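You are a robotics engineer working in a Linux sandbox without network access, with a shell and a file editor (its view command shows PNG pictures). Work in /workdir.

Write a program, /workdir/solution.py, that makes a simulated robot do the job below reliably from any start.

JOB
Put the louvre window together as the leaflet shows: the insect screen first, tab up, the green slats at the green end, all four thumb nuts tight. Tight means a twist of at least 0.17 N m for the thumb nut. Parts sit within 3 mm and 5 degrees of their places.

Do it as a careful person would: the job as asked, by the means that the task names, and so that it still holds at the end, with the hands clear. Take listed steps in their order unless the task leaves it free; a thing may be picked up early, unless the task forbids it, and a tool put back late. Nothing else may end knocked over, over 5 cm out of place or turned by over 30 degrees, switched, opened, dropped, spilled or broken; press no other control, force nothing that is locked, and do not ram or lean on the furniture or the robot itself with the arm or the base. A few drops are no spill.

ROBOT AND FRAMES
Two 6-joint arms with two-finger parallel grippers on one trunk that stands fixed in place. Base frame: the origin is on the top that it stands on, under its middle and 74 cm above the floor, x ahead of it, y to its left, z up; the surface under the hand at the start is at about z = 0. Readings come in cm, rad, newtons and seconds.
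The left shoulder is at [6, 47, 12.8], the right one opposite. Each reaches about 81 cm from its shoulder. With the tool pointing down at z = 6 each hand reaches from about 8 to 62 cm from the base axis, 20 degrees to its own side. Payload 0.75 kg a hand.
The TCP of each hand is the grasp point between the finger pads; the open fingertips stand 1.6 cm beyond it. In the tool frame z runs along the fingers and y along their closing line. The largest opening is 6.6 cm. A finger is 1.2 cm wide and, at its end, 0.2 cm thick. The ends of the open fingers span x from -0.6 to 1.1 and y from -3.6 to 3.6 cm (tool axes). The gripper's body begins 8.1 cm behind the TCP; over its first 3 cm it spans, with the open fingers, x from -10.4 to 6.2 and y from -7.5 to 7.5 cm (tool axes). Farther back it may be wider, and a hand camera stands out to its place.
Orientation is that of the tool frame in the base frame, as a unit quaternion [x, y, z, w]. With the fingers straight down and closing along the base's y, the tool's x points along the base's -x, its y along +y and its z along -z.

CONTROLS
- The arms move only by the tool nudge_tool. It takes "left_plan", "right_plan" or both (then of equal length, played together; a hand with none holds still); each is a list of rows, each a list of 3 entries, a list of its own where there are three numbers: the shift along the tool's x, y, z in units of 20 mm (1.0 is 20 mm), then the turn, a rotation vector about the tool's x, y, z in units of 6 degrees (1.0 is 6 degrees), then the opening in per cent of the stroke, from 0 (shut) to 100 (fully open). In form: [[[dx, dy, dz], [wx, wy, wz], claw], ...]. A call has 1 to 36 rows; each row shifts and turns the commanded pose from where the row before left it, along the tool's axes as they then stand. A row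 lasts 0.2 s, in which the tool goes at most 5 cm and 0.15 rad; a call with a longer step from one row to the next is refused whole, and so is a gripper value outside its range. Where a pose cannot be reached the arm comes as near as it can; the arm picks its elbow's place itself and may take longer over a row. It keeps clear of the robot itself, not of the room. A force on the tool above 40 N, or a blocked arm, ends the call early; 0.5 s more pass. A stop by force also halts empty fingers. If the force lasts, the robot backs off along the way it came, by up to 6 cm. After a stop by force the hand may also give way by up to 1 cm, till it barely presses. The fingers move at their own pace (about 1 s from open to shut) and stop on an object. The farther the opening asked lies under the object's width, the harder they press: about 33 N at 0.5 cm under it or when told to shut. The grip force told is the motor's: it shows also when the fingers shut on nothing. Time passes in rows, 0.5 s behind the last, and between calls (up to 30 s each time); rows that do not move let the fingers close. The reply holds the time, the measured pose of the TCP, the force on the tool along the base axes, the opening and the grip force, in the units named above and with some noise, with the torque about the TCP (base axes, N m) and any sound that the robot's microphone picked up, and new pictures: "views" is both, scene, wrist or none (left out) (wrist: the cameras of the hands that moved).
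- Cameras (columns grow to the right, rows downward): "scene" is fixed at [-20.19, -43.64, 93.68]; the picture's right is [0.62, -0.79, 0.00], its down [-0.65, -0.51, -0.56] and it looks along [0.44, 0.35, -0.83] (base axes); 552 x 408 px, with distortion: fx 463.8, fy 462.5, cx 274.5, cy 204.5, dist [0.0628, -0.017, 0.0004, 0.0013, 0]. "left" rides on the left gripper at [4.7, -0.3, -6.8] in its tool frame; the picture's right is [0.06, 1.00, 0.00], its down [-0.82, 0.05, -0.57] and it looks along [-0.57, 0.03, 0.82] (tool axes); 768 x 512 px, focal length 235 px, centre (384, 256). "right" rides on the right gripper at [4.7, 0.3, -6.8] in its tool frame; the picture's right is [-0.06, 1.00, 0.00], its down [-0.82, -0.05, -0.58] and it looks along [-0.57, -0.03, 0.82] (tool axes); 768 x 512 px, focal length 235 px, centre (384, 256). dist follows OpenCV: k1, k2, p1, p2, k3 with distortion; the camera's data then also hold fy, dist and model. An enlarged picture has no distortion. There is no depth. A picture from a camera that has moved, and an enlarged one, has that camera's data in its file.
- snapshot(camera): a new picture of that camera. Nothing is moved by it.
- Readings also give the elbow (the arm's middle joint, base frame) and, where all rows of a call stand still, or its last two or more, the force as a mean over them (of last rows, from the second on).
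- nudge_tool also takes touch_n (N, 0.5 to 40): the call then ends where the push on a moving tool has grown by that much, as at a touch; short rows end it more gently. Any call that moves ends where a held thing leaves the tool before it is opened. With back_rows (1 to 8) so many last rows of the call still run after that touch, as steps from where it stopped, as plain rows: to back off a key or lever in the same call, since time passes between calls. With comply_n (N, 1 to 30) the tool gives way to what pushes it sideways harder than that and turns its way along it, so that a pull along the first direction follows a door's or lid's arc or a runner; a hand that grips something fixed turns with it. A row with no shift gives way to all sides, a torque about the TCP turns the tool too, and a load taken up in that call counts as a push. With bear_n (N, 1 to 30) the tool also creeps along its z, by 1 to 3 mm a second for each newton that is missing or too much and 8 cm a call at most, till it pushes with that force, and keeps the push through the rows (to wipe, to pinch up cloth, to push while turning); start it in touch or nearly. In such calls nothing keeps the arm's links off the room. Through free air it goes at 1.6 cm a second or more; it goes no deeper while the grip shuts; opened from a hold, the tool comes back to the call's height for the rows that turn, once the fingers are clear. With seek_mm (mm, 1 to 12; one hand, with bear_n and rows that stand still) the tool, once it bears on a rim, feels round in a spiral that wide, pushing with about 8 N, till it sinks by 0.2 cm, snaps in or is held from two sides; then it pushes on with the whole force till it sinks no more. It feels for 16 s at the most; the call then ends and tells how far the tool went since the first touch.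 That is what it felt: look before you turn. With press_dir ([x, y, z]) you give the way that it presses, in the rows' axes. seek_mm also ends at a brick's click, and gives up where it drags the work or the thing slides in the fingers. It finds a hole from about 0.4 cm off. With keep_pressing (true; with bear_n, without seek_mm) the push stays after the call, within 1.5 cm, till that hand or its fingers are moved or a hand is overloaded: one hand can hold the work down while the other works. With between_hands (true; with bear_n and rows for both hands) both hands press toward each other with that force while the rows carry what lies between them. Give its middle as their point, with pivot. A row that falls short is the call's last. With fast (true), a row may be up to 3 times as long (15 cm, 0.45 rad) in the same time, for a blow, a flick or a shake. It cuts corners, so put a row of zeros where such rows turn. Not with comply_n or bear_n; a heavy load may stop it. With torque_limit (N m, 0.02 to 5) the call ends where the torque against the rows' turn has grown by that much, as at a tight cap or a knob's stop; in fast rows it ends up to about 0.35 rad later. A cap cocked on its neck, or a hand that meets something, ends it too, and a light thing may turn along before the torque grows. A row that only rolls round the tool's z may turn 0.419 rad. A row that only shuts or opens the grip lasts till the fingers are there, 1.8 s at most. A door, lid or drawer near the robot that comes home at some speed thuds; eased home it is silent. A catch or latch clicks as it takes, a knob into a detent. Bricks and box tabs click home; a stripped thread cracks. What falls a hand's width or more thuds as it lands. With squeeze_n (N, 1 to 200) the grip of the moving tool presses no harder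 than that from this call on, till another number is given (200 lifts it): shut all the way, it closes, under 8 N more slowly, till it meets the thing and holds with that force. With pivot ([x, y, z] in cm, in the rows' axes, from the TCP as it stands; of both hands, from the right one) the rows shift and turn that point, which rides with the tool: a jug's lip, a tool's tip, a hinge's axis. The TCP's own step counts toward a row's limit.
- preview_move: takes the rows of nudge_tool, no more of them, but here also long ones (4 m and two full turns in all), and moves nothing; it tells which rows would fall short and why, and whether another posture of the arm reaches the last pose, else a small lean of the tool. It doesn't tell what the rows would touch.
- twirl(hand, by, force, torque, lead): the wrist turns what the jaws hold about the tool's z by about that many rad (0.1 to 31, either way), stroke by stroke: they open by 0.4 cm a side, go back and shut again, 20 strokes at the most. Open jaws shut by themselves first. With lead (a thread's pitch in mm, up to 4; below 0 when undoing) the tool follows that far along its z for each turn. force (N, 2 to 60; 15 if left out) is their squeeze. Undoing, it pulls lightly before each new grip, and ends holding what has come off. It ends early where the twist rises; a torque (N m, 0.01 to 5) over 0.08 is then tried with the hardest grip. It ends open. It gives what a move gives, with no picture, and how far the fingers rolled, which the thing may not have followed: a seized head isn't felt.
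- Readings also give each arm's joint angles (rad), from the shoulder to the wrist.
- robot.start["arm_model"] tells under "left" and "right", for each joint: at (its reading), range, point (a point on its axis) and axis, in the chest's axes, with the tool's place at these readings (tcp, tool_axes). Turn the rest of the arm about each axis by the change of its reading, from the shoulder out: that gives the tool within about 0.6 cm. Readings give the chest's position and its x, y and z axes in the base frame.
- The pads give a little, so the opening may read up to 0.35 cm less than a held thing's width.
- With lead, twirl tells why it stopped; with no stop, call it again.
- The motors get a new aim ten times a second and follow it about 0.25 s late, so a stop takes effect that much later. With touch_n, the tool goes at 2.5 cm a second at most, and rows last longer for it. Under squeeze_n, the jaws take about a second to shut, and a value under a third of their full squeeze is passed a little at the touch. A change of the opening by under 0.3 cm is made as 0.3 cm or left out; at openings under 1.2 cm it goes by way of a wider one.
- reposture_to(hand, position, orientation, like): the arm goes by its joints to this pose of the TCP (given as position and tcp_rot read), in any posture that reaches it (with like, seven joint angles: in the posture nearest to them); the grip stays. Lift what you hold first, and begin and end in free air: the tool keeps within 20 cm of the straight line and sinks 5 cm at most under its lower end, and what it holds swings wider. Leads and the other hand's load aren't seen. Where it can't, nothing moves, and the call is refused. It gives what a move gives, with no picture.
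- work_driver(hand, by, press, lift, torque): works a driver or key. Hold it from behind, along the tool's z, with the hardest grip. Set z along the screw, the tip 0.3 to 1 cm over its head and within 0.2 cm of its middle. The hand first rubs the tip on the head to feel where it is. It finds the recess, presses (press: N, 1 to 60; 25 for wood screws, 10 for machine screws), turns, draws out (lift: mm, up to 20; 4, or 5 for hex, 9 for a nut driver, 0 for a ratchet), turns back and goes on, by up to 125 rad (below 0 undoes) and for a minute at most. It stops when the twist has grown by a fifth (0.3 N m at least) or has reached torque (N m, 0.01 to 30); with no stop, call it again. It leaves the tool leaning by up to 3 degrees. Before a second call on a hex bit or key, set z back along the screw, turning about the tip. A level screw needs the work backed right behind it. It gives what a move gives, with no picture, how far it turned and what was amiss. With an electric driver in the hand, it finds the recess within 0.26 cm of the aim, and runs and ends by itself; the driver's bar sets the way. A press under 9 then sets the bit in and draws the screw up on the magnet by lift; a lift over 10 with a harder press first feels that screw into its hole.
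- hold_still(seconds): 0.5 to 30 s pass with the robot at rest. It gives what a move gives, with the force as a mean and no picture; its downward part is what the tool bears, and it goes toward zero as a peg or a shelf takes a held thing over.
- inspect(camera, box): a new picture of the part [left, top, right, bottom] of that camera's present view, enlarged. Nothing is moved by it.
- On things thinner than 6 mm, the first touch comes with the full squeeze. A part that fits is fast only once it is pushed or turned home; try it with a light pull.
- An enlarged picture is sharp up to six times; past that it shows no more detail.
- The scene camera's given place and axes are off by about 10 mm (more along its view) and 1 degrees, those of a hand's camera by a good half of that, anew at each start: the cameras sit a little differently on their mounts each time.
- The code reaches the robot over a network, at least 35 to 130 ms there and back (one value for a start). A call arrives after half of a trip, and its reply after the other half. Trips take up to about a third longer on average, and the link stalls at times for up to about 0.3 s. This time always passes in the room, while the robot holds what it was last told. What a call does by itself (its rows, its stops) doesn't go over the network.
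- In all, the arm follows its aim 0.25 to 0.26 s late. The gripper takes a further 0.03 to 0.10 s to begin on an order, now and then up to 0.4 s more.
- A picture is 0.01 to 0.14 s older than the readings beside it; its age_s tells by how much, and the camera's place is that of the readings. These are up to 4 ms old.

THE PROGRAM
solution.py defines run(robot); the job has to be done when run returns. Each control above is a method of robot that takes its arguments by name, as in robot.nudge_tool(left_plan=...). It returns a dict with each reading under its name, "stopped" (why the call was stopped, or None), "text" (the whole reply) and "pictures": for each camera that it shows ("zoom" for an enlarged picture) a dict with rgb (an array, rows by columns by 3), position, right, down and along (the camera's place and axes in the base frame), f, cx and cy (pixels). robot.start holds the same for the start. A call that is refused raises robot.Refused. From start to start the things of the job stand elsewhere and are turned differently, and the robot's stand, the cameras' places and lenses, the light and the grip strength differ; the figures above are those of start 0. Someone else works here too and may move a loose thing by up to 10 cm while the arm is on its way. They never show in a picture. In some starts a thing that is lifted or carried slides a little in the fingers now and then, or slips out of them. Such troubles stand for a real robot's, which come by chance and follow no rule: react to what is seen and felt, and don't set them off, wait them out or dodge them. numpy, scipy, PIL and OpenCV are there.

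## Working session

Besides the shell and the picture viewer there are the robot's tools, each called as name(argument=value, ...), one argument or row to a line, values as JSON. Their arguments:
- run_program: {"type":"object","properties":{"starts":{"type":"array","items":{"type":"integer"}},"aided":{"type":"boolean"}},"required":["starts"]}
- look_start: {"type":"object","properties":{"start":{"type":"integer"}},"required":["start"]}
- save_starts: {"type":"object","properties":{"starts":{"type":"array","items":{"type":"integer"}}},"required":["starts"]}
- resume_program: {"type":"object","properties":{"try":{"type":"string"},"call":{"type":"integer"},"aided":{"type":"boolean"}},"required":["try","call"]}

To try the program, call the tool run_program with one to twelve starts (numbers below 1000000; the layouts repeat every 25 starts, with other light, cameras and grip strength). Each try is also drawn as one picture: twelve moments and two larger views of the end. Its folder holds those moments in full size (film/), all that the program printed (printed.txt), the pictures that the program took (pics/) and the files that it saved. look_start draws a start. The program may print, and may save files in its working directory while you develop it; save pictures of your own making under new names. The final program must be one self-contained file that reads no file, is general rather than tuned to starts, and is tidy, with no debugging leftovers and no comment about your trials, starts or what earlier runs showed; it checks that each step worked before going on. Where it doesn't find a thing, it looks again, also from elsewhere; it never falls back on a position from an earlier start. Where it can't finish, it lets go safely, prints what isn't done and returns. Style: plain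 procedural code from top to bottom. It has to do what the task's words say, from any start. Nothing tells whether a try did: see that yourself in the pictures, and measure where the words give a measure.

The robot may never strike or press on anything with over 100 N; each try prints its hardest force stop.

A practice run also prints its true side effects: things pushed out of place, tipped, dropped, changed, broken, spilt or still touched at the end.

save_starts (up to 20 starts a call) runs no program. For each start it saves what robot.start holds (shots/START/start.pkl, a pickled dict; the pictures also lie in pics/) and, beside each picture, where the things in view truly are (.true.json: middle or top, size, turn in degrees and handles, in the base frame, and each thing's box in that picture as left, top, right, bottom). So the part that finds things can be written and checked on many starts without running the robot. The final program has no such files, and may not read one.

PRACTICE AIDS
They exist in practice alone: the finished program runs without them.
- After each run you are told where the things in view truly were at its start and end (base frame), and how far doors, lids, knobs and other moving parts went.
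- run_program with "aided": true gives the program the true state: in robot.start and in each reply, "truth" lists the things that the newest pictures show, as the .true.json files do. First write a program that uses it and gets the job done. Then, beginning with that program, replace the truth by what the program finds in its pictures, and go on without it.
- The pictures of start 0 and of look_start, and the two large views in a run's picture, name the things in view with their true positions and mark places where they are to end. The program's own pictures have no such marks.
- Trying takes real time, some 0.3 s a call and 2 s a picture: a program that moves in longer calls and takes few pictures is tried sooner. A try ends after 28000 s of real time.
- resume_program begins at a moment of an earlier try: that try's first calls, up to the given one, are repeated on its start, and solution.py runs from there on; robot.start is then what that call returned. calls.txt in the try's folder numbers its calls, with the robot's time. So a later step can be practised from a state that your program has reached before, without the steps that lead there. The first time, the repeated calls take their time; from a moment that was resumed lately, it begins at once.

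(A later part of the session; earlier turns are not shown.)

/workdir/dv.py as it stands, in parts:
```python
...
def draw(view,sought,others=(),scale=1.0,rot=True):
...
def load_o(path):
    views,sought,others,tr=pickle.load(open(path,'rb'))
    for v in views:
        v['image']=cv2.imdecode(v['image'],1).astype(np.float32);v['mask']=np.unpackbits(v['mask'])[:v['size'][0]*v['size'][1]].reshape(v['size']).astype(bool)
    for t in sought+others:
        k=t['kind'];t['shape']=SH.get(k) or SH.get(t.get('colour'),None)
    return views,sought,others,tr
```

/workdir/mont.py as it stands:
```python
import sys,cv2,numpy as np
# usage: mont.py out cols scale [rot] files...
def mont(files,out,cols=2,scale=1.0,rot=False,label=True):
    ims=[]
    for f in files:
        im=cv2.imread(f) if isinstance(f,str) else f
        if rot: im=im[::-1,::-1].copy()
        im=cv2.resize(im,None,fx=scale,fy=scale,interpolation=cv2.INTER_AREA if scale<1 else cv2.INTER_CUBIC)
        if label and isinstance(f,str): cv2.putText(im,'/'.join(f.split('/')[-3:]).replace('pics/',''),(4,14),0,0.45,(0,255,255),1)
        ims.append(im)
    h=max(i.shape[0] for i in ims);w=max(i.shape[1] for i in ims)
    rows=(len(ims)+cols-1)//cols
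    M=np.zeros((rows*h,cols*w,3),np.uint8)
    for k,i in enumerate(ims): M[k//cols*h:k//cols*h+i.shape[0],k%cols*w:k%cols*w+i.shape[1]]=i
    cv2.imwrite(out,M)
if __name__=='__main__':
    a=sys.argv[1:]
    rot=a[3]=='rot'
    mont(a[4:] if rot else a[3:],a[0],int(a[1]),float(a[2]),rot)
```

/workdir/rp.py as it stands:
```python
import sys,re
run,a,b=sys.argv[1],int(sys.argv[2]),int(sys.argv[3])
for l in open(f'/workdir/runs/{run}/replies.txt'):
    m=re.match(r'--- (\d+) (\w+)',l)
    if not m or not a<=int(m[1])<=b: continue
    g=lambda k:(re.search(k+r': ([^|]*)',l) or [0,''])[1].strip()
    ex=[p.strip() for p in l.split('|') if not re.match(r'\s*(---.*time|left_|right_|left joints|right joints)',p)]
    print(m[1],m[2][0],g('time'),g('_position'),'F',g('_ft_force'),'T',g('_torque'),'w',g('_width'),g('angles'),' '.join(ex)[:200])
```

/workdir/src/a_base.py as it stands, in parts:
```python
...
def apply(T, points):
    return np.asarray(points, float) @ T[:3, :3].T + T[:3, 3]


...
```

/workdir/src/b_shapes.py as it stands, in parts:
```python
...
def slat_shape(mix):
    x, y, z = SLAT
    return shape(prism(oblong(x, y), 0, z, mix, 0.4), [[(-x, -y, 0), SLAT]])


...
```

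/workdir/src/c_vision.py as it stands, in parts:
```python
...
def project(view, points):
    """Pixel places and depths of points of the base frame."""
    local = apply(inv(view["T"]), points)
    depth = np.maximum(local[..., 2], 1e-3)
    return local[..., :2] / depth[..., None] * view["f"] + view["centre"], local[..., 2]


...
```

run_program(
  starts=[2,3,4,5,6,7,8,9,10,11,13,14],
  aided=true,
)

```text
start 2: the program ran to its end; ended at 633 s after 299 calls; force stops 0; side effects: louvre strip0 is still touched; picture: runs/034_start2/film.png
truly, at the start (base frame, cm): louvre frame middle [34.0, -1.9, 4.4], turned -88.0 degrees; insect screen middle [26.7, -23.7, 1.0], turned -86.0 degrees; white slat middle [20.5, 21.5, 3.3], turned -90.0 degrees; white slat middle [28.9, 21.5, 3.3], turned -90.0 degrees; white slat middle [33.1, 21.5, 3.3], turned -90.0 degrees; white slat middle [41.5, 21.5, 3.3], turned -90.0 degrees; green slat middle [24.7, 21.5, 3.3], turned -90.0 degrees; green slat middle [37.3, 21.5, 3.3], turned -90.0 degrees; cover strip middle [39.1, -38.9, 1.6], turned -85.0 degrees; cover strip middle [39.6, -45.1, 1.6], turned -85.0 degrees; thumb nut middle [8.6, 23.8, 0.8], turned 42.0 degrees; thumb nut middle [24.5, 37.7, 0.8], turned -95.0 degrees; thumb nut middle [46.5, 32.4, 0.8], turned -130.0 degrees; thumb nut middle [39.1, 41.1, 0.8], turned 157.0 degrees; slat board middle [31.0, 21.5, 0.9], turned -90.0 degrees; leaflet middle [66.7, -12.9, 13.3], turned -91.0 degrees
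truly, at the end (base frame, cm): louvre frame middle [24.3, -4.8, 4.4], turned -179.0 degrees; insect screen middle [24.4, -4.8, 1.5], turned -179.0 degrees; white slat middle [24.4, -6.7, 4.8], turned 1.0 degrees; white slat middle [24.2, -2.8, 4.8], turned 1.0 degrees; white slat middle [24.1, 1.1, 4.8], turned 1.0 degrees; white slat middle [24.2, 5.0, 4.8], turned 1.0 degrees; green slat middle [24.5, -14.5, 4.8], turned 1.0 degrees; green slat middle [24.3, -10.6, 4.8], turned 1.0 degrees; cover strip middle [33.8, -4.6, 10.9], turned 1.0 degrees; cover strip middle [39.6, -45.1, 1.6], turned -85.0 degrees; thumb nut middle [8.6, 23.8, 0.8], turned 42.0 degrees; thumb nut middle [24.5, 37.7, 0.8], turned -95.0 degrees; thumb nut middle [46.5, 32.4, 0.8], turned -130.0 degrees; thumb nut middle [39.1, 41.1, 0.8], turned 157.0 degrees; slat board middle [31.0, 21.5, 0.9], turned -90.0 degrees; leaflet middle [66.7, -12.9, 13.3], turned -91.0 degrees
Not finished: the strip is not where it should be
twists [] entered 8 gripped 9 started 0 |  254  523.6 NOTE retry the strip is not where it should be ;  269  560.1 NOTE retry the strip is not where it should be ;  284  596.8 NOTE retry the strip is not where it should be ;  299  633.2 NOTE retry the strip is not where it should be ;  299  633.2 FAILED the strip is not where it should be

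start 3: the program ran to its end; ended at 588 s after 276 calls; force stops 0; side effects: louvre slat3 is still touched; picture: runs/034_start3/film.png
truly, at the start (base frame, cm): louvre frame middle [30.5, -7.6, 4.4], turned -82.0 degrees; insect screen middle [36.0, -31.2, 1.0], turned -96.0 degrees; white slat middle [16.2, 17.2, 3.3], turned -91.0 degrees; white slat middle [24.6, 17.1, 3.3], turned -91.0 degrees; white slat middle [28.8, 17.0, 3.3], turned -91.0 degrees; white slat middle [37.2, 17.0, 3.3], turned -91.0 degrees; green slat middle [20.4, 17.1, 3.3], turned -91.0 degrees; green slat middle [33.0, 17.0, 3.3], turned -91.0 degrees; cover strip middle [32.4, -45.8, 1.6], turned -97.0 degrees; cover strip middle [31.6, -51.9, 1.6], turned -97.0 degrees; thumb nut middle [7.9, 23.5, 0.8], turned 39.0 degrees; thumb nut middle [31.7, 35.0, 0.8], turned -99.0 degrees; thumb nut middle [32.0, 29.8, 0.8], turned -82.0 degrees; thumb nut middle [38.5, 34.0, 0.8], turned -167.0 degrees; slat board middle [26.7, 17.1, 0.9], turned -91.0 degrees; leaflet middle [64.0, -17.1, 13.3], turned -93.0 degrees
truly, at the end (base frame, cm): louvre frame middle [25.3, -8.3, 4.4], turned -177.0 degrees; insect screen middle [25.4, -8.2, 1.5], turned -177.0 degrees; white slat middle [25.3, -10.2, 4.8], turned 3.0 degrees; white slat middle [25.1, -6.3, 4.8], turned 3.0 degrees; white slat middle [24.9, -2.4, 4.8], turned 3.0 degrees; white slat middle [24.5, 7.6, 11.9], turned 4.0 degrees; green slat middle [25.9, -18.0, 4.8], turned 3.0 degrees; green slat middle [25.7, -14.1, 4.8], turned 3.0 degrees; cover strip middle [32.4, -45.8, 1.6], turned -97.0 degrees; cover strip middle [31.6, -51.9, 1.6], turned -97.0 degrees; thumb nut middle [7.9, 23.5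, 0.8], turned 39.0 degrees; thumb nut middle [31.7, 35.0, 0.8], turned -99.0 degrees; thumb nut middle [32.0, 29.8, 0.8], turned -82.0 degrees; thumb nut middle [38.5, 34.0, 0.8], turned -167.0 degrees; slat board middle [26.7, 17.1, 0.9], turned -91.0 degrees; corroded impeller middle [26.0, 43.0, 1.2], turned -70.0 degrees
Not finished: the slat is not where it should be
twists [] entered 7 gripped 8 started 0 |  231  478.2 NOTE retry the slat is not where it should be ;  246  514.8 NOTE retry the slat is not where it should be ;  261  551.5 NOTE retry the slat is not where it should be ;  276  588.4 NOTE retry the slat is not where it should be ;  276  588.4 FAILED the slat is not where it should be

start 4: the program ran to its end; ended at 1412 s after 702 calls; force stops 0; side effects: none; picture: runs/034_start4/film.png
truly, at the start (base frame, cm): louvre frame middle [31.8, -4.4, 4.4], turned -90.0 degrees; insect screen middle [35.0, -25.2, 1.0], turned -90.0 degrees; white slat middle [20.4, 20.0, 3.3], turned -85.0 degrees; white slat middle [28.7, 20.7, 3.3], turned -85.0 degrees; white slat middle [32.9, 21.1, 3.3], turned -85.0 degrees; white slat middle [41.3, 21.9, 3.3], turned -85.0 degrees; green slat middle [24.6, 20.3, 3.3], turned -85.0 degrees; green slat middle [37.1, 21.5, 3.3], turned -85.0 degrees; cover strip middle [35.5, -41.0, 1.6], turned -106.0 degrees; cover strip middle [33.8, -47.0, 1.6], turned -106.0 degrees; thumb nut middle [11.2, 29.4, 0.8], turned -10.0 degrees; thumb nut middle [18.6, 38.1, 0.8], turned 109.0 degrees; thumb nut middle [34.0, 37.1, 0.8], turned -100.0 degrees; thumb nut middle [42.9, 41.0, 0.8], turned 62.0 degrees; slat board middle [30.8, 20.9, 0.9], turned -85.0 degrees; leaflet middle [61.6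, -11.3, 13.3], turned -98.0 degrees
truly, at the end (base frame, cm): louvre frame middle [24.9, -5.6, 4.4], turned -175.0 degrees; insect screen middle [25.0, -5.6, 1.5], turned -174.0 degrees; white slat middle [25.0, -7.4, 4.8], turned 5.0 degrees; white slat middle [24.7, -3.6, 4.8], turned 5.0 degrees; white slat middle [24.4, 0.3, 4.8], turned 5.0 degrees; white slat middle [24.0, 4.2, 4.8], turned 5.0 degrees; green slat middle [25.7, -15.2, 4.8], turned 5.0 degrees; green slat middle [25.3, -11.3, 4.8], turned 5.0 degrees; cover strip middle [34.4, -4.6, 7.6], turned 6.0 degrees; cover strip middle [15.4, -6.4, 7.6], turned 5.0 degrees; thumb nut middle [14.4, 3.5, 8.8], turned -44.0 degrees; thumb nut middle [35.3, -14.6, 8.8], turned 54.0 degrees; thumb nut middle [33.4, 5.3, 8.8], turned 174.0 degrees; thumb nut middle [16.4, -16.4, 8.8], turned -36.0 degrees; corroded impeller middle [26.0, 48.0, 1.2], turned -70.0 degrees; strip rest middle [34.7, -44.0, 0.6], turned -106.0 degrees
The louvre window is together.
twists ['0.36', '0.36', '0.41', '0.37'] entered 11 gripped 18 started 4 |   53  121.5 NOTE moved screen [35.17 -24.91] [32.39 -26.27] ;  110  229.3 STOP left stopped in row 5 (left hand): the held thing left the tool; the commanded pose ;  111  230.9 NOTE lost slat [24.05 22.73 15.64] from [24.03 22.60 5.89] ;  111  230.9 NOTE retry the slat slipped out of the fingers ;  149  301.6 NOTE slid slat [-0.91 0.01 0.79] [0.03 4.14 0.04] ;  313  614.6 STOP right stopped in row 5 (right hand): the held thing left the tool; the commanded po ;  314  616.2 NOTE lost strip [31.86 -46.27 12.33] from [31.99 -46.28 2.89] ;  314  616.2 NOTE retry the strip slipped out of the fingers

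start 5: the program ran to its end; ended at 1324 s after 633 calls; force stops 0; side effects: none; picture: runs/034_start5/film.png
truly, at the start (base frame, cm): louvre frame middle [34.3, -4.0, 4.4], turned -91.0 degrees; insect screen middle [35.0, -28.0, 1.0], turned -94.0 degrees; white slat middle [18.6, 20.0, 3.3], turned -92.0 degrees; white slat middle [27.0, 19.8, 3.3], turned -92.0 degrees; white slat middle [31.2, 19.6, 3.3], turned -92.0 degrees; white slat middle [39.6, 19.4, 3.3], turned -92.0 degrees; green slat middle [22.8, 19.9, 3.3], turned -92.0 degrees; green slat middle [35.4, 19.5, 3.3], turned -92.0 degrees; cover strip middle [30.9, -41.7, 1.6], turned -92.0 degrees; cover strip middle [30.7, -47.9, 1.6], turned -92.0 degrees; thumb nut middle [28.6, 41.2, 0.8], turned 173.0 degrees; thumb nut middle [24.9, 35.6, 0.8], turned -88.0 degrees; thumb nut middle [35.7, 40.0, 0.8], turned -74.0 degrees; thumb nut middle [35.7, 33.9, 0.8], turned -4.0 degrees; slat board middle [29.1, 19.7, 0.9], turned -92.0 degrees; leaflet middle [61.7, -10.4, 13.3], turned -92.0 degrees
truly, at the end (base frame, cm): louvre frame middle [25.1, -6.4, 4.4], turned 180.0 degrees; insect screen middle [25.1, -6.3, 1.5], turned -180.0 degrees; white slat middle [25.0, -8.3, 4.8], turned 0.0 degrees; white slat middle [25.0, -4.4, 4.8], turned 0.0 degrees; white slat middle [25.1, -0.5, 4.8], turned 0.0 degrees; white slat middle [25.0, 3.4, 4.8], turned 0.0 degrees; green slat middle [25.0, -16.1, 4.8], turned 0.0 degrees; green slat middle [25.0, -12.2, 4.8], turned 0.0 degrees; cover strip middle [34.6, -6.3, 7.6], turned 0.0 degrees; cover strip middle [15.5, -6.3, 7.6], turned 0.0 degrees; thumb nut middle [15.6, 3.7, 8.8], turned 83.0 degrees; thumb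 nut middle [34.5, -16.4, 8.8], turned -165.0 degrees; thumb nut middle [15.5, -16.3, 8.8], turned 173.0 degrees; thumb nut middle [34.6, 3.6, 8.8], turned -94.0 degrees; strip rest middle [30.8, -44.8, 0.6], turned -92.0 degrees; corroded impeller middle [26.0, 48.0, 1.2], turned -70.0 degrees
The louvre window is together.
twists ['0.39', '0.36', '0.38', '0.36'] entered 10 gripped 16 started 4 |  297  607.9 NOTE moved nut [35.52 33.91] [41.13 32.99]

start 6: the program ran to its end; ended at 632 s after 289 calls; force stops 0; side effects: louvre slat3 is still touched; picture: runs/034_start6/film.png
truly, at the start (base frame, cm): louvre frame middle [25.3, -4.4, 4.4], turned -89.0 degrees; insect screen middle [28.1, -25.7, 1.0], turned -90.0 degrees; white slat middle [15.5, 20.5, 3.3], turned -84.0 degrees; white slat middle [23.9, 21.3, 3.3], turned -84.0 degrees; white slat middle [28.0, 21.7, 3.3], turned -84.0 degrees; white slat middle [36.4, 22.5, 3.3], turned -84.0 degrees; green slat middle [19.7, 20.9, 3.3], turned -84.0 degrees; green slat middle [32.2, 22.1, 3.3], turned -84.0 degrees; cover strip middle [33.0, -41.3, 1.6], turned -94.0 degrees; cover strip middle [32.6, -47.5, 1.6], turned -94.0 degrees; thumb nut middle [24.9, 40.5, 0.8], turned 141.0 degrees; thumb nut middle [12.3, 36.5, 0.8], turned -117.0 degrees; thumb nut middle [28.4, 35.6, 0.8], turned -102.0 degrees; thumb nut middle [53.2, 24.1, 0.8], turned -161.0 degrees; slat board middle [26.0, 21.5, 0.9], turned -84.0 degrees; leaflet middle [54.6, -10.6, 13.3], turned -91.0 degrees
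truly, at the end (base frame, cm): louvre frame middle [25.3, -4.9, 4.4], turned -178.0 degrees; insect screen middle [25.4, -4.7, 1.5], turned -178.0 degrees; white slat middle [25.3, -6.8, 4.8], turned 2.0 degrees; white slat middle [25.2, -2.9, 4.8], turned 2.0 degrees; white slat middle [25.1, 1.0, 4.8], turned 2.0 degrees; white slat middle [24.2, 10.9, 11.7], turned 2.0 degrees; green slat middle [25.6, -14.6, 4.8], turned 2.0 degrees; green slat middle [25.5, -10.7, 4.8], turned 2.0 degrees; cover strip middle [33.0, -41.3, 1.6], turned -94.0 degrees; cover strip middle [32.6, -47.5, 1.6], turned -94.0 degrees; thumb nut middle [24.9, 40.5, 0.8], turned 141.0 degrees; thumb nut middle [12.3, 36.5, 0.8], turned -117.0 degrees; thumb nut middle [28.4, 35.6, 0.8], turned -102.0 degrees; thumb nut middle [53.2, 24.1, 0.8], turned -161.0 degrees; slat board middle [25.9, 21.5, 0.9], turned -84.0 degrees; leaflet middle [54.6, -10.6, 13.3], turned -91.0 degrees
Not finished: the slat is not where it should be
twists [] entered 7 gripped 8 started 0 |  206  438.8 NOTE retry the slat is not where it should be ;  244  521.5 NOTE retry the slat is not where it should be ;  259  558.3 NOTE retry the slat is not where it should be ;  274  595.0 NOTE retry the slat is not where it should be ;  289  631.5 NOTE retry the slat is not where it should be ;  289  631.5 FAILED the slat is not where it should be

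start 7: the program ran to its end; ended at 1683 s after 892 calls; force stops 0; side effects: none; picture: runs/034_start7/film.png
truly, at the start (base frame, cm): louvre frame middle [36.5, -4.0, 4.4], turned -88.0 degrees; insect screen middle [36.7, -26.2, 1.0], turned -93.0 degrees; white slat middle [20.5, 19.4, 3.3], turned -88.0 degrees; white slat middle [28.9, 19.7, 3.3], turned -88.0 degrees; white slat middle [33.1, 19.8, 3.3], turned -88.0 degrees; white slat middle [41.5, 20.0, 3.3], turned -88.0 degrees; green slat middle [24.7, 19.6, 3.3], turned -88.0 degrees; green slat middle [37.3, 19.9, 3.3], turned -88.0 degrees; cover strip middle [36.6, -42.9, 1.6], turned -85.0 degrees; cover strip middle [37.1, -49.1, 1.6], turned -85.0 degrees; thumb nut middle [16.1, 37.2, 0.8], turned 38.0 degrees; thumb nut middle [24.5, 33.7, 0.8], turned -82.0 degrees; thumb nut middle [34.8, 38.8, 0.8], turned -96.0 degrees; thumb nut middle [53.1, 30.5, 0.8], turned -53.0 degrees; slat board middle [31.0, 19.7, 0.9], turned -88.0 degrees; leaflet middle [65.0, -14.7, 13.3], turned -86.0 degrees
truly, at the end (base frame, cm): louvre frame middle [24.0, -6.3, 4.4], turned 179.0 degrees; white slat middle [24.0, -8.2, 4.8], turned -1.0 degrees; white slat middle [24.1, -4.3, 4.8], turned -1.0 degrees; white slat middle [24.2, -0.4, 4.8], turned -1.0 degrees; white slat middle [24.3, 3.5, 4.8], turned -1.0 degrees; green slat middle [23.7, -16.0, 4.8], turned -1.0 degrees; green slat middle [23.9, -12.1, 4.8], turned -1.0 degrees; cover strip middle [33.4, -6.4, 7.6], turned -1.0 degrees; cover strip middle [14.5, -6.1, 7.6], turned -1.0 degrees; thumb nut middle [16.1, 37.2, 0.8], turned 38.0 degrees; thumb nut middle [14.3, -16.1, 8.8], turned -165.0 degrees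; thumb nut middle [33.7, 3.5, 8.8], turned 174.0 degrees; thumb nut middle [33.3, -16.5, 8.8], turned -156.0 degrees; corroded impeller middle [26.0, 48.0, 1.2], turned -70.0 degrees; slat board middle [30.9, 19.8, 0.9], turned -88.0 degrees; strip rest middle [36.8, -46.0, 0.6], turned -85.0 degrees
Not finished: the nut could not be gripped
twists ['0.38', '0.42', '0.35'] entered 10 gripped 44 started 3 |  643 1282.3 NOTE retry the nut could not be gripped ;  726 1415.6 NOTE retry the nut could not be gripped ;  809 1549.6 NOTE retry the nut could not be gripped ;  892 1683.3 NOTE retry the nut could not be gripped ;  892 1683.3 FAILED the nut could not be gripped

start 8: the program ran to its end; ended at 1366 s after 643 calls; force stops 0; side effects: none; picture: runs/034_start8/film.png
truly, at the start (base frame, cm): louvre frame middle [36.0, -3.7, 4.4], turned -92.0 degrees; insect screen middle [35.5, -24.9, 1.0], turned -91.0 degrees; white slat middle [16.7, 22.2, 3.3], turned -97.0 degrees; white slat middle [25.0, 21.1, 3.3], turned -97.0 degrees; white slat middle [29.2, 20.6, 3.3], turned -97.0 degrees; white slat middle [37.5, 19.6, 3.3], turned -97.0 degrees; green slat middle [20.8, 21.6, 3.3], turned -97.0 degrees; green slat middle [33.3, 20.1, 3.3], turned -97.0 degrees; cover strip middle [35.0, -38.8, 1.6], turned -93.0 degrees; cover strip middle [34.7, -45.0, 1.6], turned -93.0 degrees; thumb nut middle [6.6, 22.7, 0.8], turned -9.0 degrees; thumb nut middle [19.8, 35.6, 0.8], turned -54.0 degrees; thumb nut middle [44.7, 27.6, 0.8], turned -111.0 degrees; thumb nut middle [50.2, 34.3, 0.8], turned 85.0 degrees; slat board middle [27.1, 20.9, 0.9], turned -97.0 degrees; leaflet middle [67.1, -12.3, 13.3], turned -105.0 degrees
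truly, at the end (base frame, cm): louvre frame middle [24.1, -6.1, 4.4], turned -180.0 degrees; insect screen middle [24.2, -6.3, 1.5], turned 180.0 degrees; white slat middle [24.1, -8.0, 4.8], turned 0.0 degrees; white slat middle [24.0, -4.1, 4.8], turned 0.0 degrees; white slat middle [24.1, -0.2, 4.8], turned 0.0 degrees; white slat middle [24.1, 3.7, 4.8], turned 0.0 degrees; green slat middle [24.1, -15.8, 4.8], turned 0.0 degrees; green slat middle [24.1, -11.9, 4.8], turned 0.0 degrees; cover strip middle [14.6, -6.2, 7.6], turned 0.0 degrees; cover strip middle [33.6, -6.2, 7.6], turned 0.0 degrees; thumb nut middle [14.6, 3.9, 8.8], turned -33.0 degrees; thumb nut middle [33.6, 3.9, 8.8], turned -113.0 degrees; thumb nut middle [14.6, -16.1, 8.8], turned 165.0 degrees; thumb nut middle [33.6, -16.1, 8.8], turned -12.0 degrees; corroded impeller middle [26.0, 48.0, 1.2], turned -70.0 degrees; strip rest middle [34.8, -41.9, 0.6], turned -93.0 degrees
The louvre window is together.
twists ['0.43', '0.41', '0.43', '0.36'] entered 10 gripped 16 started 4 |

start 9: the program ran to its end; ended at 1394 s after 656 calls; force stops 0; side effects: none; picture: runs/034_start9/film.png
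truly, at the start (base frame, cm): louvre frame middle [36.6, -3.6, 4.4], turned -93.0 degrees; insect screen middle [38.8, -25.4, 1.0], turned -89.0 degrees; white slat middle [26.3, 21.8, 3.3], turned -95.0 degrees; white slat middle [34.7, 21.1, 3.3], turned -95.0 degrees; white slat middle [38.8, 20.8, 3.3], turned -95.0 degrees; white slat middle [47.2, 20.1, 3.3], turned -95.0 degrees; green slat middle [30.5, 21.5, 3.3], turned -95.0 degrees; green slat middle [43.0, 20.5, 3.3], turned -95.0 degrees; cover strip middle [36.3, -39.8, 1.6], turned -79.0 degrees; cover strip middle [37.5, -45.9, 1.6], turned -79.0 degrees; thumb nut middle [17.4, 26.0, 0.8], turned -122.0 degrees; thumb nut middle [19.9, 32.0, 0.8], turned -101.0 degrees; thumb nut middle [22.7, 38.6, 0.8], turned -128.0 degrees; thumb nut middle [33.9, 38.1, 0.8], turned 160.0 degrees; slat board middle [36.7, 21.0, 0.9], turned -95.0 degrees; leaflet middle [66.3, -13.4, 13.3], turned -85.0 degrees
truly, at the end (base frame, cm): louvre frame middle [23.9, -4.7, 4.4], turned -177.0 degrees; insect screen middle [24.0, -4.7, 1.5], turned -177.0 degrees; white slat middle [24.0, -6.6, 4.8], turned 3.0 degrees; white slat middle [23.8, -2.7, 4.8], turned 3.0 degrees; white slat middle [23.6, 1.2, 4.8], turned 3.0 degrees; white slat middle [23.2, 5.1, 4.8], turned 3.0 degrees; green slat middle [24.3, -14.4, 4.8], turned 3.0 degrees; green slat middle [24.2, -10.5, 4.8], turned 3.0 degrees; cover strip middle [33.3, -4.1, 7.6], turned 3.0 degrees; cover strip middle [14.3, -5.2, 7.6], turned 3.0 degrees; thumb nut middle [33.9, -14.2, 8.8], turned -164.0 degrees; thumb nut middle [14.9, -15.2, 8.8], turned -160.0 degrees; thumb nut middle [13.8, 4.7, 8.8], turned 144.0 degrees; thumb nut middle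 [32.8, 5.8, 8.8], turned 69.0 degrees; corroded impeller middle [26.0, 48.0, 1.2], turned -70.0 degrees; strip rest middle [36.9, -42.8, 0.6], turned -79.0 degrees
The louvre window is together.
twists ['0.37', '0.36', '0.43', '0.35'] entered 11 gripped 16 started 4 |

start 10: the program ran to its end; ended at 1525 s after 757 calls; force stops 0; side effects: none; picture: runs/034_start10/film.png
truly, at the start (base frame, cm): louvre frame middle [31.0, -7.7, 4.4], turned -85.0 degrees; insect screen middle [35.7, -30.5, 1.0], turned -85.0 degrees; white slat middle [21.2, 16.1, 3.3], turned -90.0 degrees; white slat middle [29.6, 16.1, 3.3], turned -90.0 degrees; white slat middle [33.8, 16.1, 3.3], turned -90.0 degrees; white slat middle [42.2, 16.1, 3.3], turned -90.0 degrees; green slat middle [25.4, 16.1, 3.3], turned -90.0 degrees; green slat middle [38.0, 16.1, 3.3], turned -90.0 degrees; cover strip middle [32.6, -46.5, 1.6], turned -88.0 degrees; cover strip middle [32.8, -52.6, 1.6], turned -88.0 degrees; thumb nut middle [5.2, 13.9, 0.8], turned 167.0 degrees; thumb nut middle [30.2, 35.4, 0.8], turned -99.0 degrees; thumb nut middle [24.5, 32.5, 0.8], turned -52.0 degrees; thumb nut middle [52.1, 18.8, 0.8], turned -121.0 degrees; slat board middle [31.7, 16.1, 0.9], turned -90.0 degrees; leaflet middle [64.9, -20.9, 13.3], turned -96.0 degrees
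truly, at the end (base frame, cm): louvre frame middle [24.3, -8.0, 4.4], turned -173.0 degrees; insect screen middle [24.4, -8.0, 1.5], turned -173.0 degrees; white slat middle [24.5, -9.9, 4.8], turned 7.0 degrees; white slat middle [24.0, -6.0, 4.8], turned 7.0 degrees; white slat middle [23.4, -2.2, 4.8], turned 7.0 degrees; white slat middle [22.9, 1.7, 4.8], turned 7.0 degrees; green slat middle [25.5, -17.6, 4.8], turned 7.0 degrees; green slat middle [24.9, -13.8, 4.8], turned 7.0 degrees; cover strip middle [33.7, -6.7, 7.6], turned 7.0 degrees; cover strip middle [14.9, -9.1, 7.6], turned 7.0 degrees; thumb nut middle [13.5, 0.7, 8.8], turned 153.0 degrees; thumb nut middle [32.4, 3.1, 8.8], turned -178.0 degrees; thumb nut middle [16.1, -19.1, 8.8], turned -114.0 degrees; thumb nut middle [35.0, -16.7, 8.8], turned 172.0 degrees; cover nut middle [27.7, 57.3, 16.7], turned -90.0 degrees; corroded impeller middle [26.0, 43.0, 1.2], turned -70.0 degrees
The louvre window is together.
twists ['0.33', '0.36', '0.33', '0.30'] entered 10 gripped 18 started 4 |

start 11: the program ran to its end; ended at 1359 s after 657 calls; force stops 0; side effects: none; picture: runs/034_start11/film.png
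truly, at the start (base frame, cm): louvre frame middle [28.4, -2.8, 4.4], turned -83.0 degrees; insect screen middle [28.1, -28.1, 1.0], turned -91.0 degrees; white slat middle [15.9, 22.2, 3.3], turned -93.0 degrees; white slat middle [24.2, 21.8, 3.3], turned -93.0 degrees; white slat middle [28.4, 21.5, 3.3], turned -93.0 degrees; white slat middle [36.8, 21.1, 3.3], turned -93.0 degrees; green slat middle [20.0, 22.0, 3.3], turned -93.0 degrees; green slat middle [32.6, 21.3, 3.3], turned -93.0 degrees; cover strip middle [33.6, -41.7, 1.6], turned -81.0 degrees; cover strip middle [34.6, -47.8, 1.6], turned -81.0 degrees; thumb nut middle [1.4, 26.8, 0.8], turned 87.0 degrees; thumb nut middle [19.0, 39.1, 0.8], turned -125.0 degrees; thumb nut middle [39.5, 35.9, 0.8], turned -125.0 degrees; thumb nut middle [46.1, 30.3, 0.8], turned 65.0 degrees; slat board middle [26.3, 21.6, 0.9], turned -93.0 degrees; leaflet middle [57.1, -14.3, 13.3], turned -83.0 degrees
truly, at the end (base frame, cm): louvre frame middle [24.3, -4.1, 4.4], turned -172.0 degrees; insect screen middle [24.3, -4.0, 1.5], turned -172.0 degrees; white slat middle [24.5, -6.0, 4.8], turned 8.0 degrees; white slat middle [24.0, -2.1, 4.8], turned 8.0 degrees; white slat middle [23.3, 1.7, 4.8], turned 8.0 degrees; white slat middle [22.8, 5.6, 4.8], turned 8.0 degrees; green slat middle [25.7, -13.7, 4.8], turned 8.0 degrees; green slat middle [25.1, -9.8, 4.8], turned 8.0 degrees; cover strip middle [33.6, -2.6, 7.6], turned 8.0 degrees; cover strip middle [14.8, -5.4, 7.6], turned 8.0 degrees; thumb nut middle [13.4, 4.4, 8.8], turned 82.0 degrees; thumb nut middle [16.3, -15.3, 8.8], turned 172.0 degrees; thumb nut middle [35.1, -12.6, 8.8], turned 164.0 degrees; thumb nut middle [32.2,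 7.2, 8.8], turned -29.0 degrees; corroded impeller middle [21.0, 48.0, 1.2], turned -70.0 degrees; slat board middle [26.3, 21.7, 0.9], turned -93.0 degrees
The louvre window is together.
twists ['0.38', '0.35', '0.40', '0.45'] entered 10 gripped 16 started 5 |  310  635.8 NOTE moved nut [39.49 36.24] [46.24 30.84] ;  485 1000.9 NOTE moved nut [46.11 30.71] [41.78 29.64]

start 13: the program ran to its end; ended at 1315 s after 664 calls; force stops 0; side effects: none; picture: runs/034_start13/film.png
truly, at the start (base frame, cm): louvre frame middle [27.4, -7.3, 4.4], turned 102.0 degrees; insect screen middle [35.0, -30.2, 1.0], turned -90.0 degrees; white slat middle [21.4, 19.8, 3.3], turned -94.0 degrees; white slat middle [29.8, 19.3, 3.3], turned -94.0 degrees; white slat middle [34.0, 19.0, 3.3], turned -94.0 degrees; white slat middle [42.4, 18.5, 3.3], turned -94.0 degrees; green slat middle [25.6, 19.6, 3.3], turned -94.0 degrees; green slat middle [38.2, 18.8, 3.3], turned -94.0 degrees; cover strip middle [34.4, -42.3, 1.6], turned -93.0 degrees; cover strip middle [34.1, -48.5, 1.6], turned -93.0 degrees; thumb nut middle [1.5, 21.7, 0.8], turned -9.0 degrees; thumb nut middle [28.6, 33.9, 0.8], turned -55.0 degrees; thumb nut middle [35.3, 34.7, 0.8], turned 136.0 degrees; thumb nut middle [43.3, 38.7, 0.8], turned -33.0 degrees; slat board middle [31.9, 19.2, 0.9], turned -94.0 degrees; leaflet middle [62.8, -25.1, 13.3], turned -98.0 degrees
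truly, at the end (base frame, cm): louvre frame middle [25.6, -7.3, 4.4], turned 177.0 degrees; insect screen middle [25.5, -7.1, 1.5], turned -3.0 degrees; white slat middle [25.5, -9.2, 4.8], turned -3.0 degrees; white slat middle [25.6, -5.3, 4.8], turned -3.0 degrees; white slat middle [25.8, -1.4, 4.8], turned -3.0 degrees; white slat middle [25.9, 2.5, 4.8], turned -3.0 degrees; green slat middle [25.2, -17.0, 4.8], turned -3.0 degrees; green slat middle [25.4, -13.1, 4.8], turned -3.0 degrees; cover strip middle [16.1, -6.8, 7.6], turned -3.0 degrees; cover strip middle [35.0, -7.6, 7.6], turned -3.0 degrees; thumb nut middle [16.5, 3.2, 8.8], turned -15.0 degrees; thumb nut middle [15.6, -16.8, 8.8], turned -133.0 degrees; thumb nut middle [35.5, 2.3, 8.8], turned 49.0 degrees; thumb nut middle [34.6, -17.7, 8.8], turned -134.0 degrees; cover nut middle [27.7, 57.3, 16.7], turned -90.0 degrees; corroded impeller middle [26.0, 43.0, 1.2], turned -70.0 degrees
The louvre window is together.
twists ['0.41', '0.31', '0.38', '0.36'] entered 10 gripped 16 started 4 |  109  235.8 NOTE slid slat [-0.47 -0.02 -1.56] [-0.31 3.97 0.45]

start 14: the program ran to its end; ended at 1533 s after 791 calls; force stops 0; side effects: none; picture: runs/034_start14/film.png
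truly, at the start (base frame, cm): louvre frame middle [33.2, -3.0, 4.4], turned 99.0 degrees; insect screen middle [35.0, -25.2, 1.0], turned -90.0 degrees; white slat middle [20.5, 21.5, 3.3], turned -90.0 degrees; white slat middle [28.9, 21.5, 3.3], turned -90.0 degrees; white slat middle [33.1, 21.5, 3.3], turned -90.0 degrees; white slat middle [41.5, 21.5, 3.3], turned -90.0 degrees; green slat middle [24.7, 21.5, 3.3], turned -90.0 degrees; green slat middle [37.3, 21.5, 3.3], turned -90.0 degrees; cover strip middle [33.7, -37.4, 1.6], turned -86.0 degrees; cover strip middle [34.1, -43.6, 1.6], turned -86.0 degrees; thumb nut middle [18.5, 36.2, 0.8], turned 100.0 degrees; thumb nut middle [29.1, 38.3, 0.8], turned 3.0 degrees; thumb nut middle [46.3, 29.5, 0.8], turned -85.0 degrees; thumb nut middle [55.1, 32.8, 0.8], turned -174.0 degrees; slat board middle [31.0, 21.5, 0.9], turned -90.0 degrees; corroded impeller middle [26.0, 48.0, 1.2], turned -70.0 degrees
truly, at the end (base frame, cm): louvre frame middle [25.0, -6.9, 4.4], turned 172.0 degrees; insect screen middle [24.9, -6.8, 1.5], turned -8.0 degrees; white slat middle [24.8, -8.8, 4.8], turned -8.0 degrees; white slat middle [25.3, -4.9, 4.8], turned -8.0 degrees; white slat middle [25.8, -1.1, 4.8], turned -8.0 degrees; white slat middle [26.3, 2.8, 4.8], turned -8.0 degrees; green slat middle [23.9, -16.5, 4.8], turned -8.0 degrees; green slat middle [24.3, -12.7, 4.8], turned -8.0 degrees; cover strip middle [15.7, -5.6, 7.6], turned -8.0 degrees; cover strip middle [34.5, -8.1, 7.6], turned -8.0 degrees; thumb nut middle [33.2, -18.1, 8.8], turned 13.0 degrees; thumb nut middle [35.8, 1.8, 8.8], turned -108.0 degrees; thumb nut middle [14.3, -15.6, 8.8], turned 169.0 degrees; thumb nut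 middle [16.9, 4.2, 8.8], turned 75.0 degrees; strip rest middle [33.9, -40.5, 0.6], turned -86.0 degrees; corroded impeller middle [26.0, 48.0, 1.2], turned -70.0 degrees
The louvre window is together.
twists ['0.37', '0.32', '0.40', '0.33'] entered 12 gripped 16 started 4 |  249  486.2 NOTE retry the slat does not go home ;  289  559.3 NOTE retry the slat does not go home ;  304  595.5 NOTE slid slat [0.36 -0.02 -0.50] [0.98 -2.61 -0.05]
```

```bash
cd /workdir && for s in 2 3 6; do echo == $s; n=$(grep -n "NOTE retry" runs/034_start$s/log.txt | head -1 | cut -d: -f1); sed -n "$((n-7)),$((n))p" runs/034_start$s/log.txt | cut -c1-175; done; echo == 7; grep -A14 "SAVED nut3" runs/034_start7/log.txt | cut -c1-150; echo == 14; sed -n '/SAVED slat5/,/SAVED strip1/p' runs/034_start14/log.txt | grep -v settle| cut -c1-130 | head -24
```

```text
== 2
 245  506.8   settle [0.06 0.06 0.02] [2.53 1.54 -1.42 -0.85 4.14 4.67]
 247  508.5 spot strip 70.40 ((0.94 127 [39.84 -39.04] 4.84))
 248  509.8 gripped strip 3.00 [-0.07 0.04 -0.03]
 254  523.6 relate strip ((0.73 756) (0.64 222)) off place [0.10 0.02 3.27] [0.19 0.41 0.31] grip [-2.21 -0.01 1.67] [0.01 0.10 0.02] frame [24.90 -4.73 0.01] [0.10 0.21 -88.7
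 254  523.6 relate strip ((0.73 756) (0.64 222)) off place [0.10 0.02 3.27] [0.21 0.41 0.31] grip [-2.21 -0.01 1.67] [-0.01 0.10 0.02] frame [24.90 -4.73 0.01] [0.10 0.21 -88.
 254  523.6 relate strip ((0.73 756) (0.64 222)) off place [0.10 0.02 3.27] [0.21 0.41 0.31] grip [-2.21 -0.01 1.67] [-0.01 0.10 0.02] frame [24.90 -4.73 0.01] [0.10 0.21 -88.
 254  523.6 relate strip ((0.72 757) (0.32 253)) off place [0.53 0.10 2.80] [-0.06 -6.46 -0.60] grip [-2.65 0.06 2.15] [0.21 6.95 0.90] frame [24.90 -4.73 0.00] [0.03 0.25 -88
 254  523.6 NOTE retry the strip is not where it should be
== 3
 222  463.0   settle [0.02 0.02 0.08] [-0.38 1.09 1.45 0.98 -4.41 -0.85]
 224  464.5 spot rack 73.15 ((0.86 132 [26.17 16.91] -90.66))
 225  465.8 gripped rack 0.22 [-0.09 0.05 0.01]
 231  478.2 relate slat ((0.70 688) (0.53 160)) off place [-0.07 0.02 9.15] [0.04 0.26 -0.14] grip [-2.28 0.01 5.52] [0.10 -0.16 -0.11] frame [24.91 -8.55 -0.08] [-0.30 0.08 -
 231  478.2 relate slat ((0.70 688) (0.53 160)) off place [-0.07 0.02 9.15] [0.05 0.28 -0.15] grip [-2.28 0.01 5.53] [0.11 -0.17 -0.11] frame [24.91 -8.56 -0.09] [-0.31 0.07 -
 231  478.2 relate slat ((0.70 688) (0.53 160)) off place [-0.07 0.02 9.15] [0.04 0.28 -0.15] grip [-2.28 0.01 5.53] [0.11 -0.17 -0.11] frame [24.91 -8.56 -0.09] [-0.31 0.07 -
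 231  478.2 relate slat ((0.70 688) (0.53 160)) off place [-0.07 0.02 9.15] [0.04 0.26 -0.15] grip [-2.27 0.01 5.53] [0.11 -0.15 -0.11] frame [24.91 -8.55 -0.09] [-0.31 0.07 -
 231  478.2 NOTE retry the slat is not where it should be
== 6
 197  423.6   settle [0.07 0.05 0.07] [-1.58 4.31 -3.15 7.02 2.79 -1.99]
 199  425.3 spot rack 105.05 ((0.81 191 [25.75 21.35] -83.01))
 200  426.8 gripped rack 0.21 [0.01 -0.04 0.02]
 206  438.8 relate slat ((0.67 770) (0.48 157)) off place [-0.70 -0.01 8.92] [-0.16 0.80 -0.33] grip [-2.28 0.01 5.46] [0.31 -0.69 -0.10] frame [25.54 -5.03 0.11] [-0.54 -0.03
 206  438.8 relate slat ((0.67 770) (0.46 162)) off place [-0.68 -0.10 8.94] [-1.32 0.47 -0.27] grip [-2.30 -0.09 5.44] [1.46 -0.36 -0.16] frame [25.55 -5.03 0.11] [-0.53 -0.0
 206  438.8 relate slat ((0.67 770) (0.54 162)) off place [-0.64 -0.10 9.04] [-1.31 -0.02 -0.20] grip [-2.33 -0.08 5.34] [1.46 0.13 -0.23] frame [25.55 -5.03 0.11] [-0.53 -0.0
 206  438.8 relate slat ((0.66 771) (0.54 155)) off place [-0.65 0.07 9.01] [0.55 -0.11 -0.29] grip [-2.33 0.09 5.36] [-0.43 0.22 -0.13] frame [25.55 -5.02 0.12] [-0.51 -0.02 
 206  438.8 NOTE retry the slat is not where it should be
== 7
 571 1168.6 SAVED nut3
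 574 1176.3 spot nut 24.20 ((0.77 44 [17.19 37.11] 0.00) (0.77 44 [17.19 37.11] 0.00))
 575 1177.6   settle [0.15 0.05 2.36] [-5.12 -89.20 -44.15 7.27 123.15 -8.03]
 576 1180.2   settle [0.06 0.00 2.39] [-6.22 -92.32 -43.51 5.60 128.09 -4.18]
 577 1182.8   settle [0.10 0.00 2.54] [-12.58 -100.22 -44.65 10.67 140.28 -14.61]
 578 1185.4   settle [0.21 0.02 2.69] [-7.43 -105.43 -47.67 7.29 153.10 -6.89]
 580 1186.9 spot nut 24.20 ((0.75 44 [17.17 37.08] 0.00))
 581 1188.4 gripped nut 0.00 [0.53 0.17 -5.01]
 586 1194.9 spot nut 24.20 ((0.81 44 [17.19 37.12] 0.00) (0.81 44 [17.19 37.12] 0.00))
 587 1196.2   settle [0.21 0.08 2.75] [7.97 -99.56 -53.64 -10.84 161.56 18.71]
 588 1198.8   settle [0.50 0.28 3.05] [-5.71 -122.95 -51.83 -10.65 181.09 14.16]
 589 1201.4   settle [0.45 0.30 3.26] [-7.72 -125.17 -58.85 -10.42 192.32 12.54]
 590 1204.1   settle [0.42 0.14 3.28] [-2.09 -126.73 -59.05 -6.08 192.83 5.88]
 592 1205.7 spot nut 24.20 ((0.81 44 [17.18 37.06] 0.00))
 593 1207.5 gripped nut 0.00 [0.93 0.43 -6.02]
== 14
 211  423.6 SAVED slat5
 214  431.2 spot rack 117.15 ((0.91 211 [30.43 21.78] -89.44) (0.91 211 [30.43 21.82] -89.48) (0.85 198 [30.43 23.41] -89.43))
 217  436.0 spot rack 77.55 ((0.87 142 [30.42 21.82] -89.56))
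 218  437.5 gripped rack 0.23 [-0.03 -0.02 0.04]
 224  449.0 relate slat ((0.72 708) (0.76 165)) off place [0.07 0.01 9.15] [-0.20 -0.44 0.29] grip [-2.40 0.00 5.42] [0.20 0.01 -0
 228  456.3 relate slat ((0.68 593) (0.78 165)) off place [-0.06 0.01 4.94] [-0.38 -0.63 -0.20] grip [-2.36 -0.02 5.56] [0.39 0.10
 228  456.3 entered slat [0.80 0.99] (-0.60 1.90 0.00)
 233  463.9 relate slat ((0.69 652) (0.88 133)) off place [0.08 0.06 0.37] [0.05 0.04 0.05] grip [-2.48 -0.02 11.06] [-0.73 -0.23 
 233  463.9 left slat [0.08 0.06 0.38]
 240  473.3 relate slat ((0.70 655) (0.89 132)) off place [0.04 0.04 0.38] [-0.05 0.03 0.08] grip [-2.23 0.15 11.53] [0.13 -0.08 -
 240  473.3 left slat [0.04 0.06 0.39]
 247  482.8 relate slat ((0.70 652) (0.88 132)) off place [0.05 0.06 0.38] [0.09 0.02 0.08] grip [-2.23 0.20 11.32] [-0.16 -0.07 0
 247  482.8 left slat [0.05 0.06 0.38]
 249  486.2 NOTE retry the slat does not go home
 257  505.2 spot frame 294.80 ((0.75 463 [25.22 -6.23] -97.17) (0.69 345 [24.69 -10.07] -97.14) (0.69 346 [24.72 -10.08] -97.20))
 264  522.5 relate slat ((0.73 705) (0.82 167)) off place [-0.08 0.08 8.68] [0.23 0.43 -0.50] grip [-2.34 0.00 5.99] [0.11 -0.53 0
 268  529.7 relate slat ((0.68 602) (0.83 165)) off place [-0.03 0.01 4.93] [-0.49 -1.02 -0.15] grip [-2.36 -0.06 6.07] [0.64 0.83
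 268  529.7 entered slat [0.75 1.06] (-2.10 1.80 0.20)
 273  537.0 relate slat ((0.71 659) (0.81 119)) off place [-0.04 0.05 -0.14] [-0.26 -1.45 0.01] grip [-2.33 -0.05 12.25] [0.01 1.4
 273  537.0 left slat [0.19 0.08 0.36]
 280  546.5 relate slat ((0.71 652) (0.87 132)) off place [0.04 0.03 0.38] [-0.15 0.02 0.04] grip [-2.27 0.05 11.52] [0.21 -0.01 -
 280  546.5 left slat [0.05 0.05 0.38]
 287  555.8 relate slat ((0.72 659) (0.88 132)) off place [0.04 0.04 0.38] [-0.08 0.06 0.07] grip [-2.29 0.05 11.78] [-0.21 0.02 -
 287  555.8 left slat [0.04 0.06 0.39]
```

```bash
cd /workdir && cat > t1.py <<'E'
from dv import *
import sys
def crop(r,call,pad=50,which=0,scale=2):
    f=sorted(glob.glob(f'runs/{r}/o/{call:04d}_*.pkl'))[which]
    v,s,o,tr=load_o(f)
    for t in s+o:
        if t['kind']=='slat': t['shape']=slat_shape(t['mix'])
    out=[]
    for view in v:
        px=project(view,apply(s[-1]['T'],s[-1]['shape']['edges'][:,:3]))[0]
        c=np.clip(px,0,(767,511)).mean(0); c=np.array([767,511])-c
        im=draw(view,s[-1:],s[:-1]+o,scale)
        w,h=(230,140)
        x=int(np.clip(c[0]-w,0,768-2*w));y=int(np.clip(c[1]-h,0,512-2*h))
        out.append(cv2.resize(im[y*scale:(y+2*h)*scale,x*scale:(x+2*w)*scale],(640,390),interpolation=cv2.INTER_AREA))
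    return np.hstack(out)
if __name__=='__main__':
    a=sys.argv[1:]
    cv2.imwrite('v/a.png',np.vstack([crop(r,int(c)) for r,c in zip(a[::2],a[1::2])]))
E
python3 t1.py 034_start2 254 034_start3 231 034_start14 233; python3 rp.py 034_start7 571 581
```

```text
571 r 1168.6 [24.0, -35.74, 21.85] F [1.1, 0.2, -0.8] T [0.09, -0.1, 0.01] w 4.01 [0.531, -0.485, 0.0, 2.066, 0.031, 1.564, 0.541] 
572 l 1174.8 [15.96, 37.5, 7.14] F [-0.9, 0.4, 2.4] T [0.09, 0.05, -0.01] w 3.98 [0.675, -0.604, 0.0, 2.653, 0.065, 1.133, -0.072] 
573 l 1175.6 [15.93, 37.45, 7.1] F [-0.6, 0.7, 0.2] T [-0.02, -0.01, -0.01] w 3.98 [0.679, -0.602, 0.0, 2.655, 0.066, 1.131, -0.068] 
574 l 1176.3 [15.91, 37.47, 7.09] F [-0.7, 1.6, -0.1] T [-0.01, -0.04, 0.03] w 3.98 [0.679, -0.602, 0.0, 2.655, 0.066, 1.131, -0.068] 
575 l 1177.6 [15.92, 37.32, 4.23] F [0.0, 0.0, 2.1] T [0.07, 0.12, -0.04] w 3.98 [0.681, -0.522, 0.0, 2.721, 0.077, 0.977, -0.073] left hand out of reach, approached as far as the arm can: row 3 (row 3: the arm would meet the robot's body; short by 1.0 cm and 0.0 rad)
576 l 1180.2 [15.87, 37.41, 4.26] F [0.7, 0.5, 2.0] T [0.05, 0.1, 0.02] w 3.98 [0.681, -0.525, 0.0, 2.721, 0.075, 0.983, -0.065] 
577 l 1182.8 [15.77, 37.48, 4.41] F [0.4, 0.8, 2.2] T [0.06, 0.12, -0.01] w 3.98 [0.675, -0.534, 0.0, 2.721, 0.079, 0.995, -0.077] 
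578 l 1185.4 [15.67, 37.53, 4.56] F [-0.8, -1.1, 2.0] T [0.06, 0.05, -0.01] w 3.98 [0.681, -0.538, 0.0, 2.717, 0.077, 1.007, -0.068] 
579 l 1186.2 [15.45, 37.78, 6.72] F [0.1, -1.5, -3.0] T [-0.04, -0.1, -0.01] w 3.98 [0.656, -0.597, 0.0, 2.667, 0.084, 1.136, -0.089] 
580 l 1186.9 [15.46, 37.79, 6.84] F [0.9, -1.3, -3.6] T [-0.06, -0.07, -0.01] w 3.98 [0.654, -0.6, 0.0, 2.665, 0.086, 1.143, -0.091] 
581 l 1188.4 [15.47, 37.74, 6.89] F [0.8, -1.3, -2.2] T [-0.03, -0.01, 0.01] w 0.0 [0.658, -0.602, 0.0, 2.663, 0.086, 1.143, -0.086] 
```

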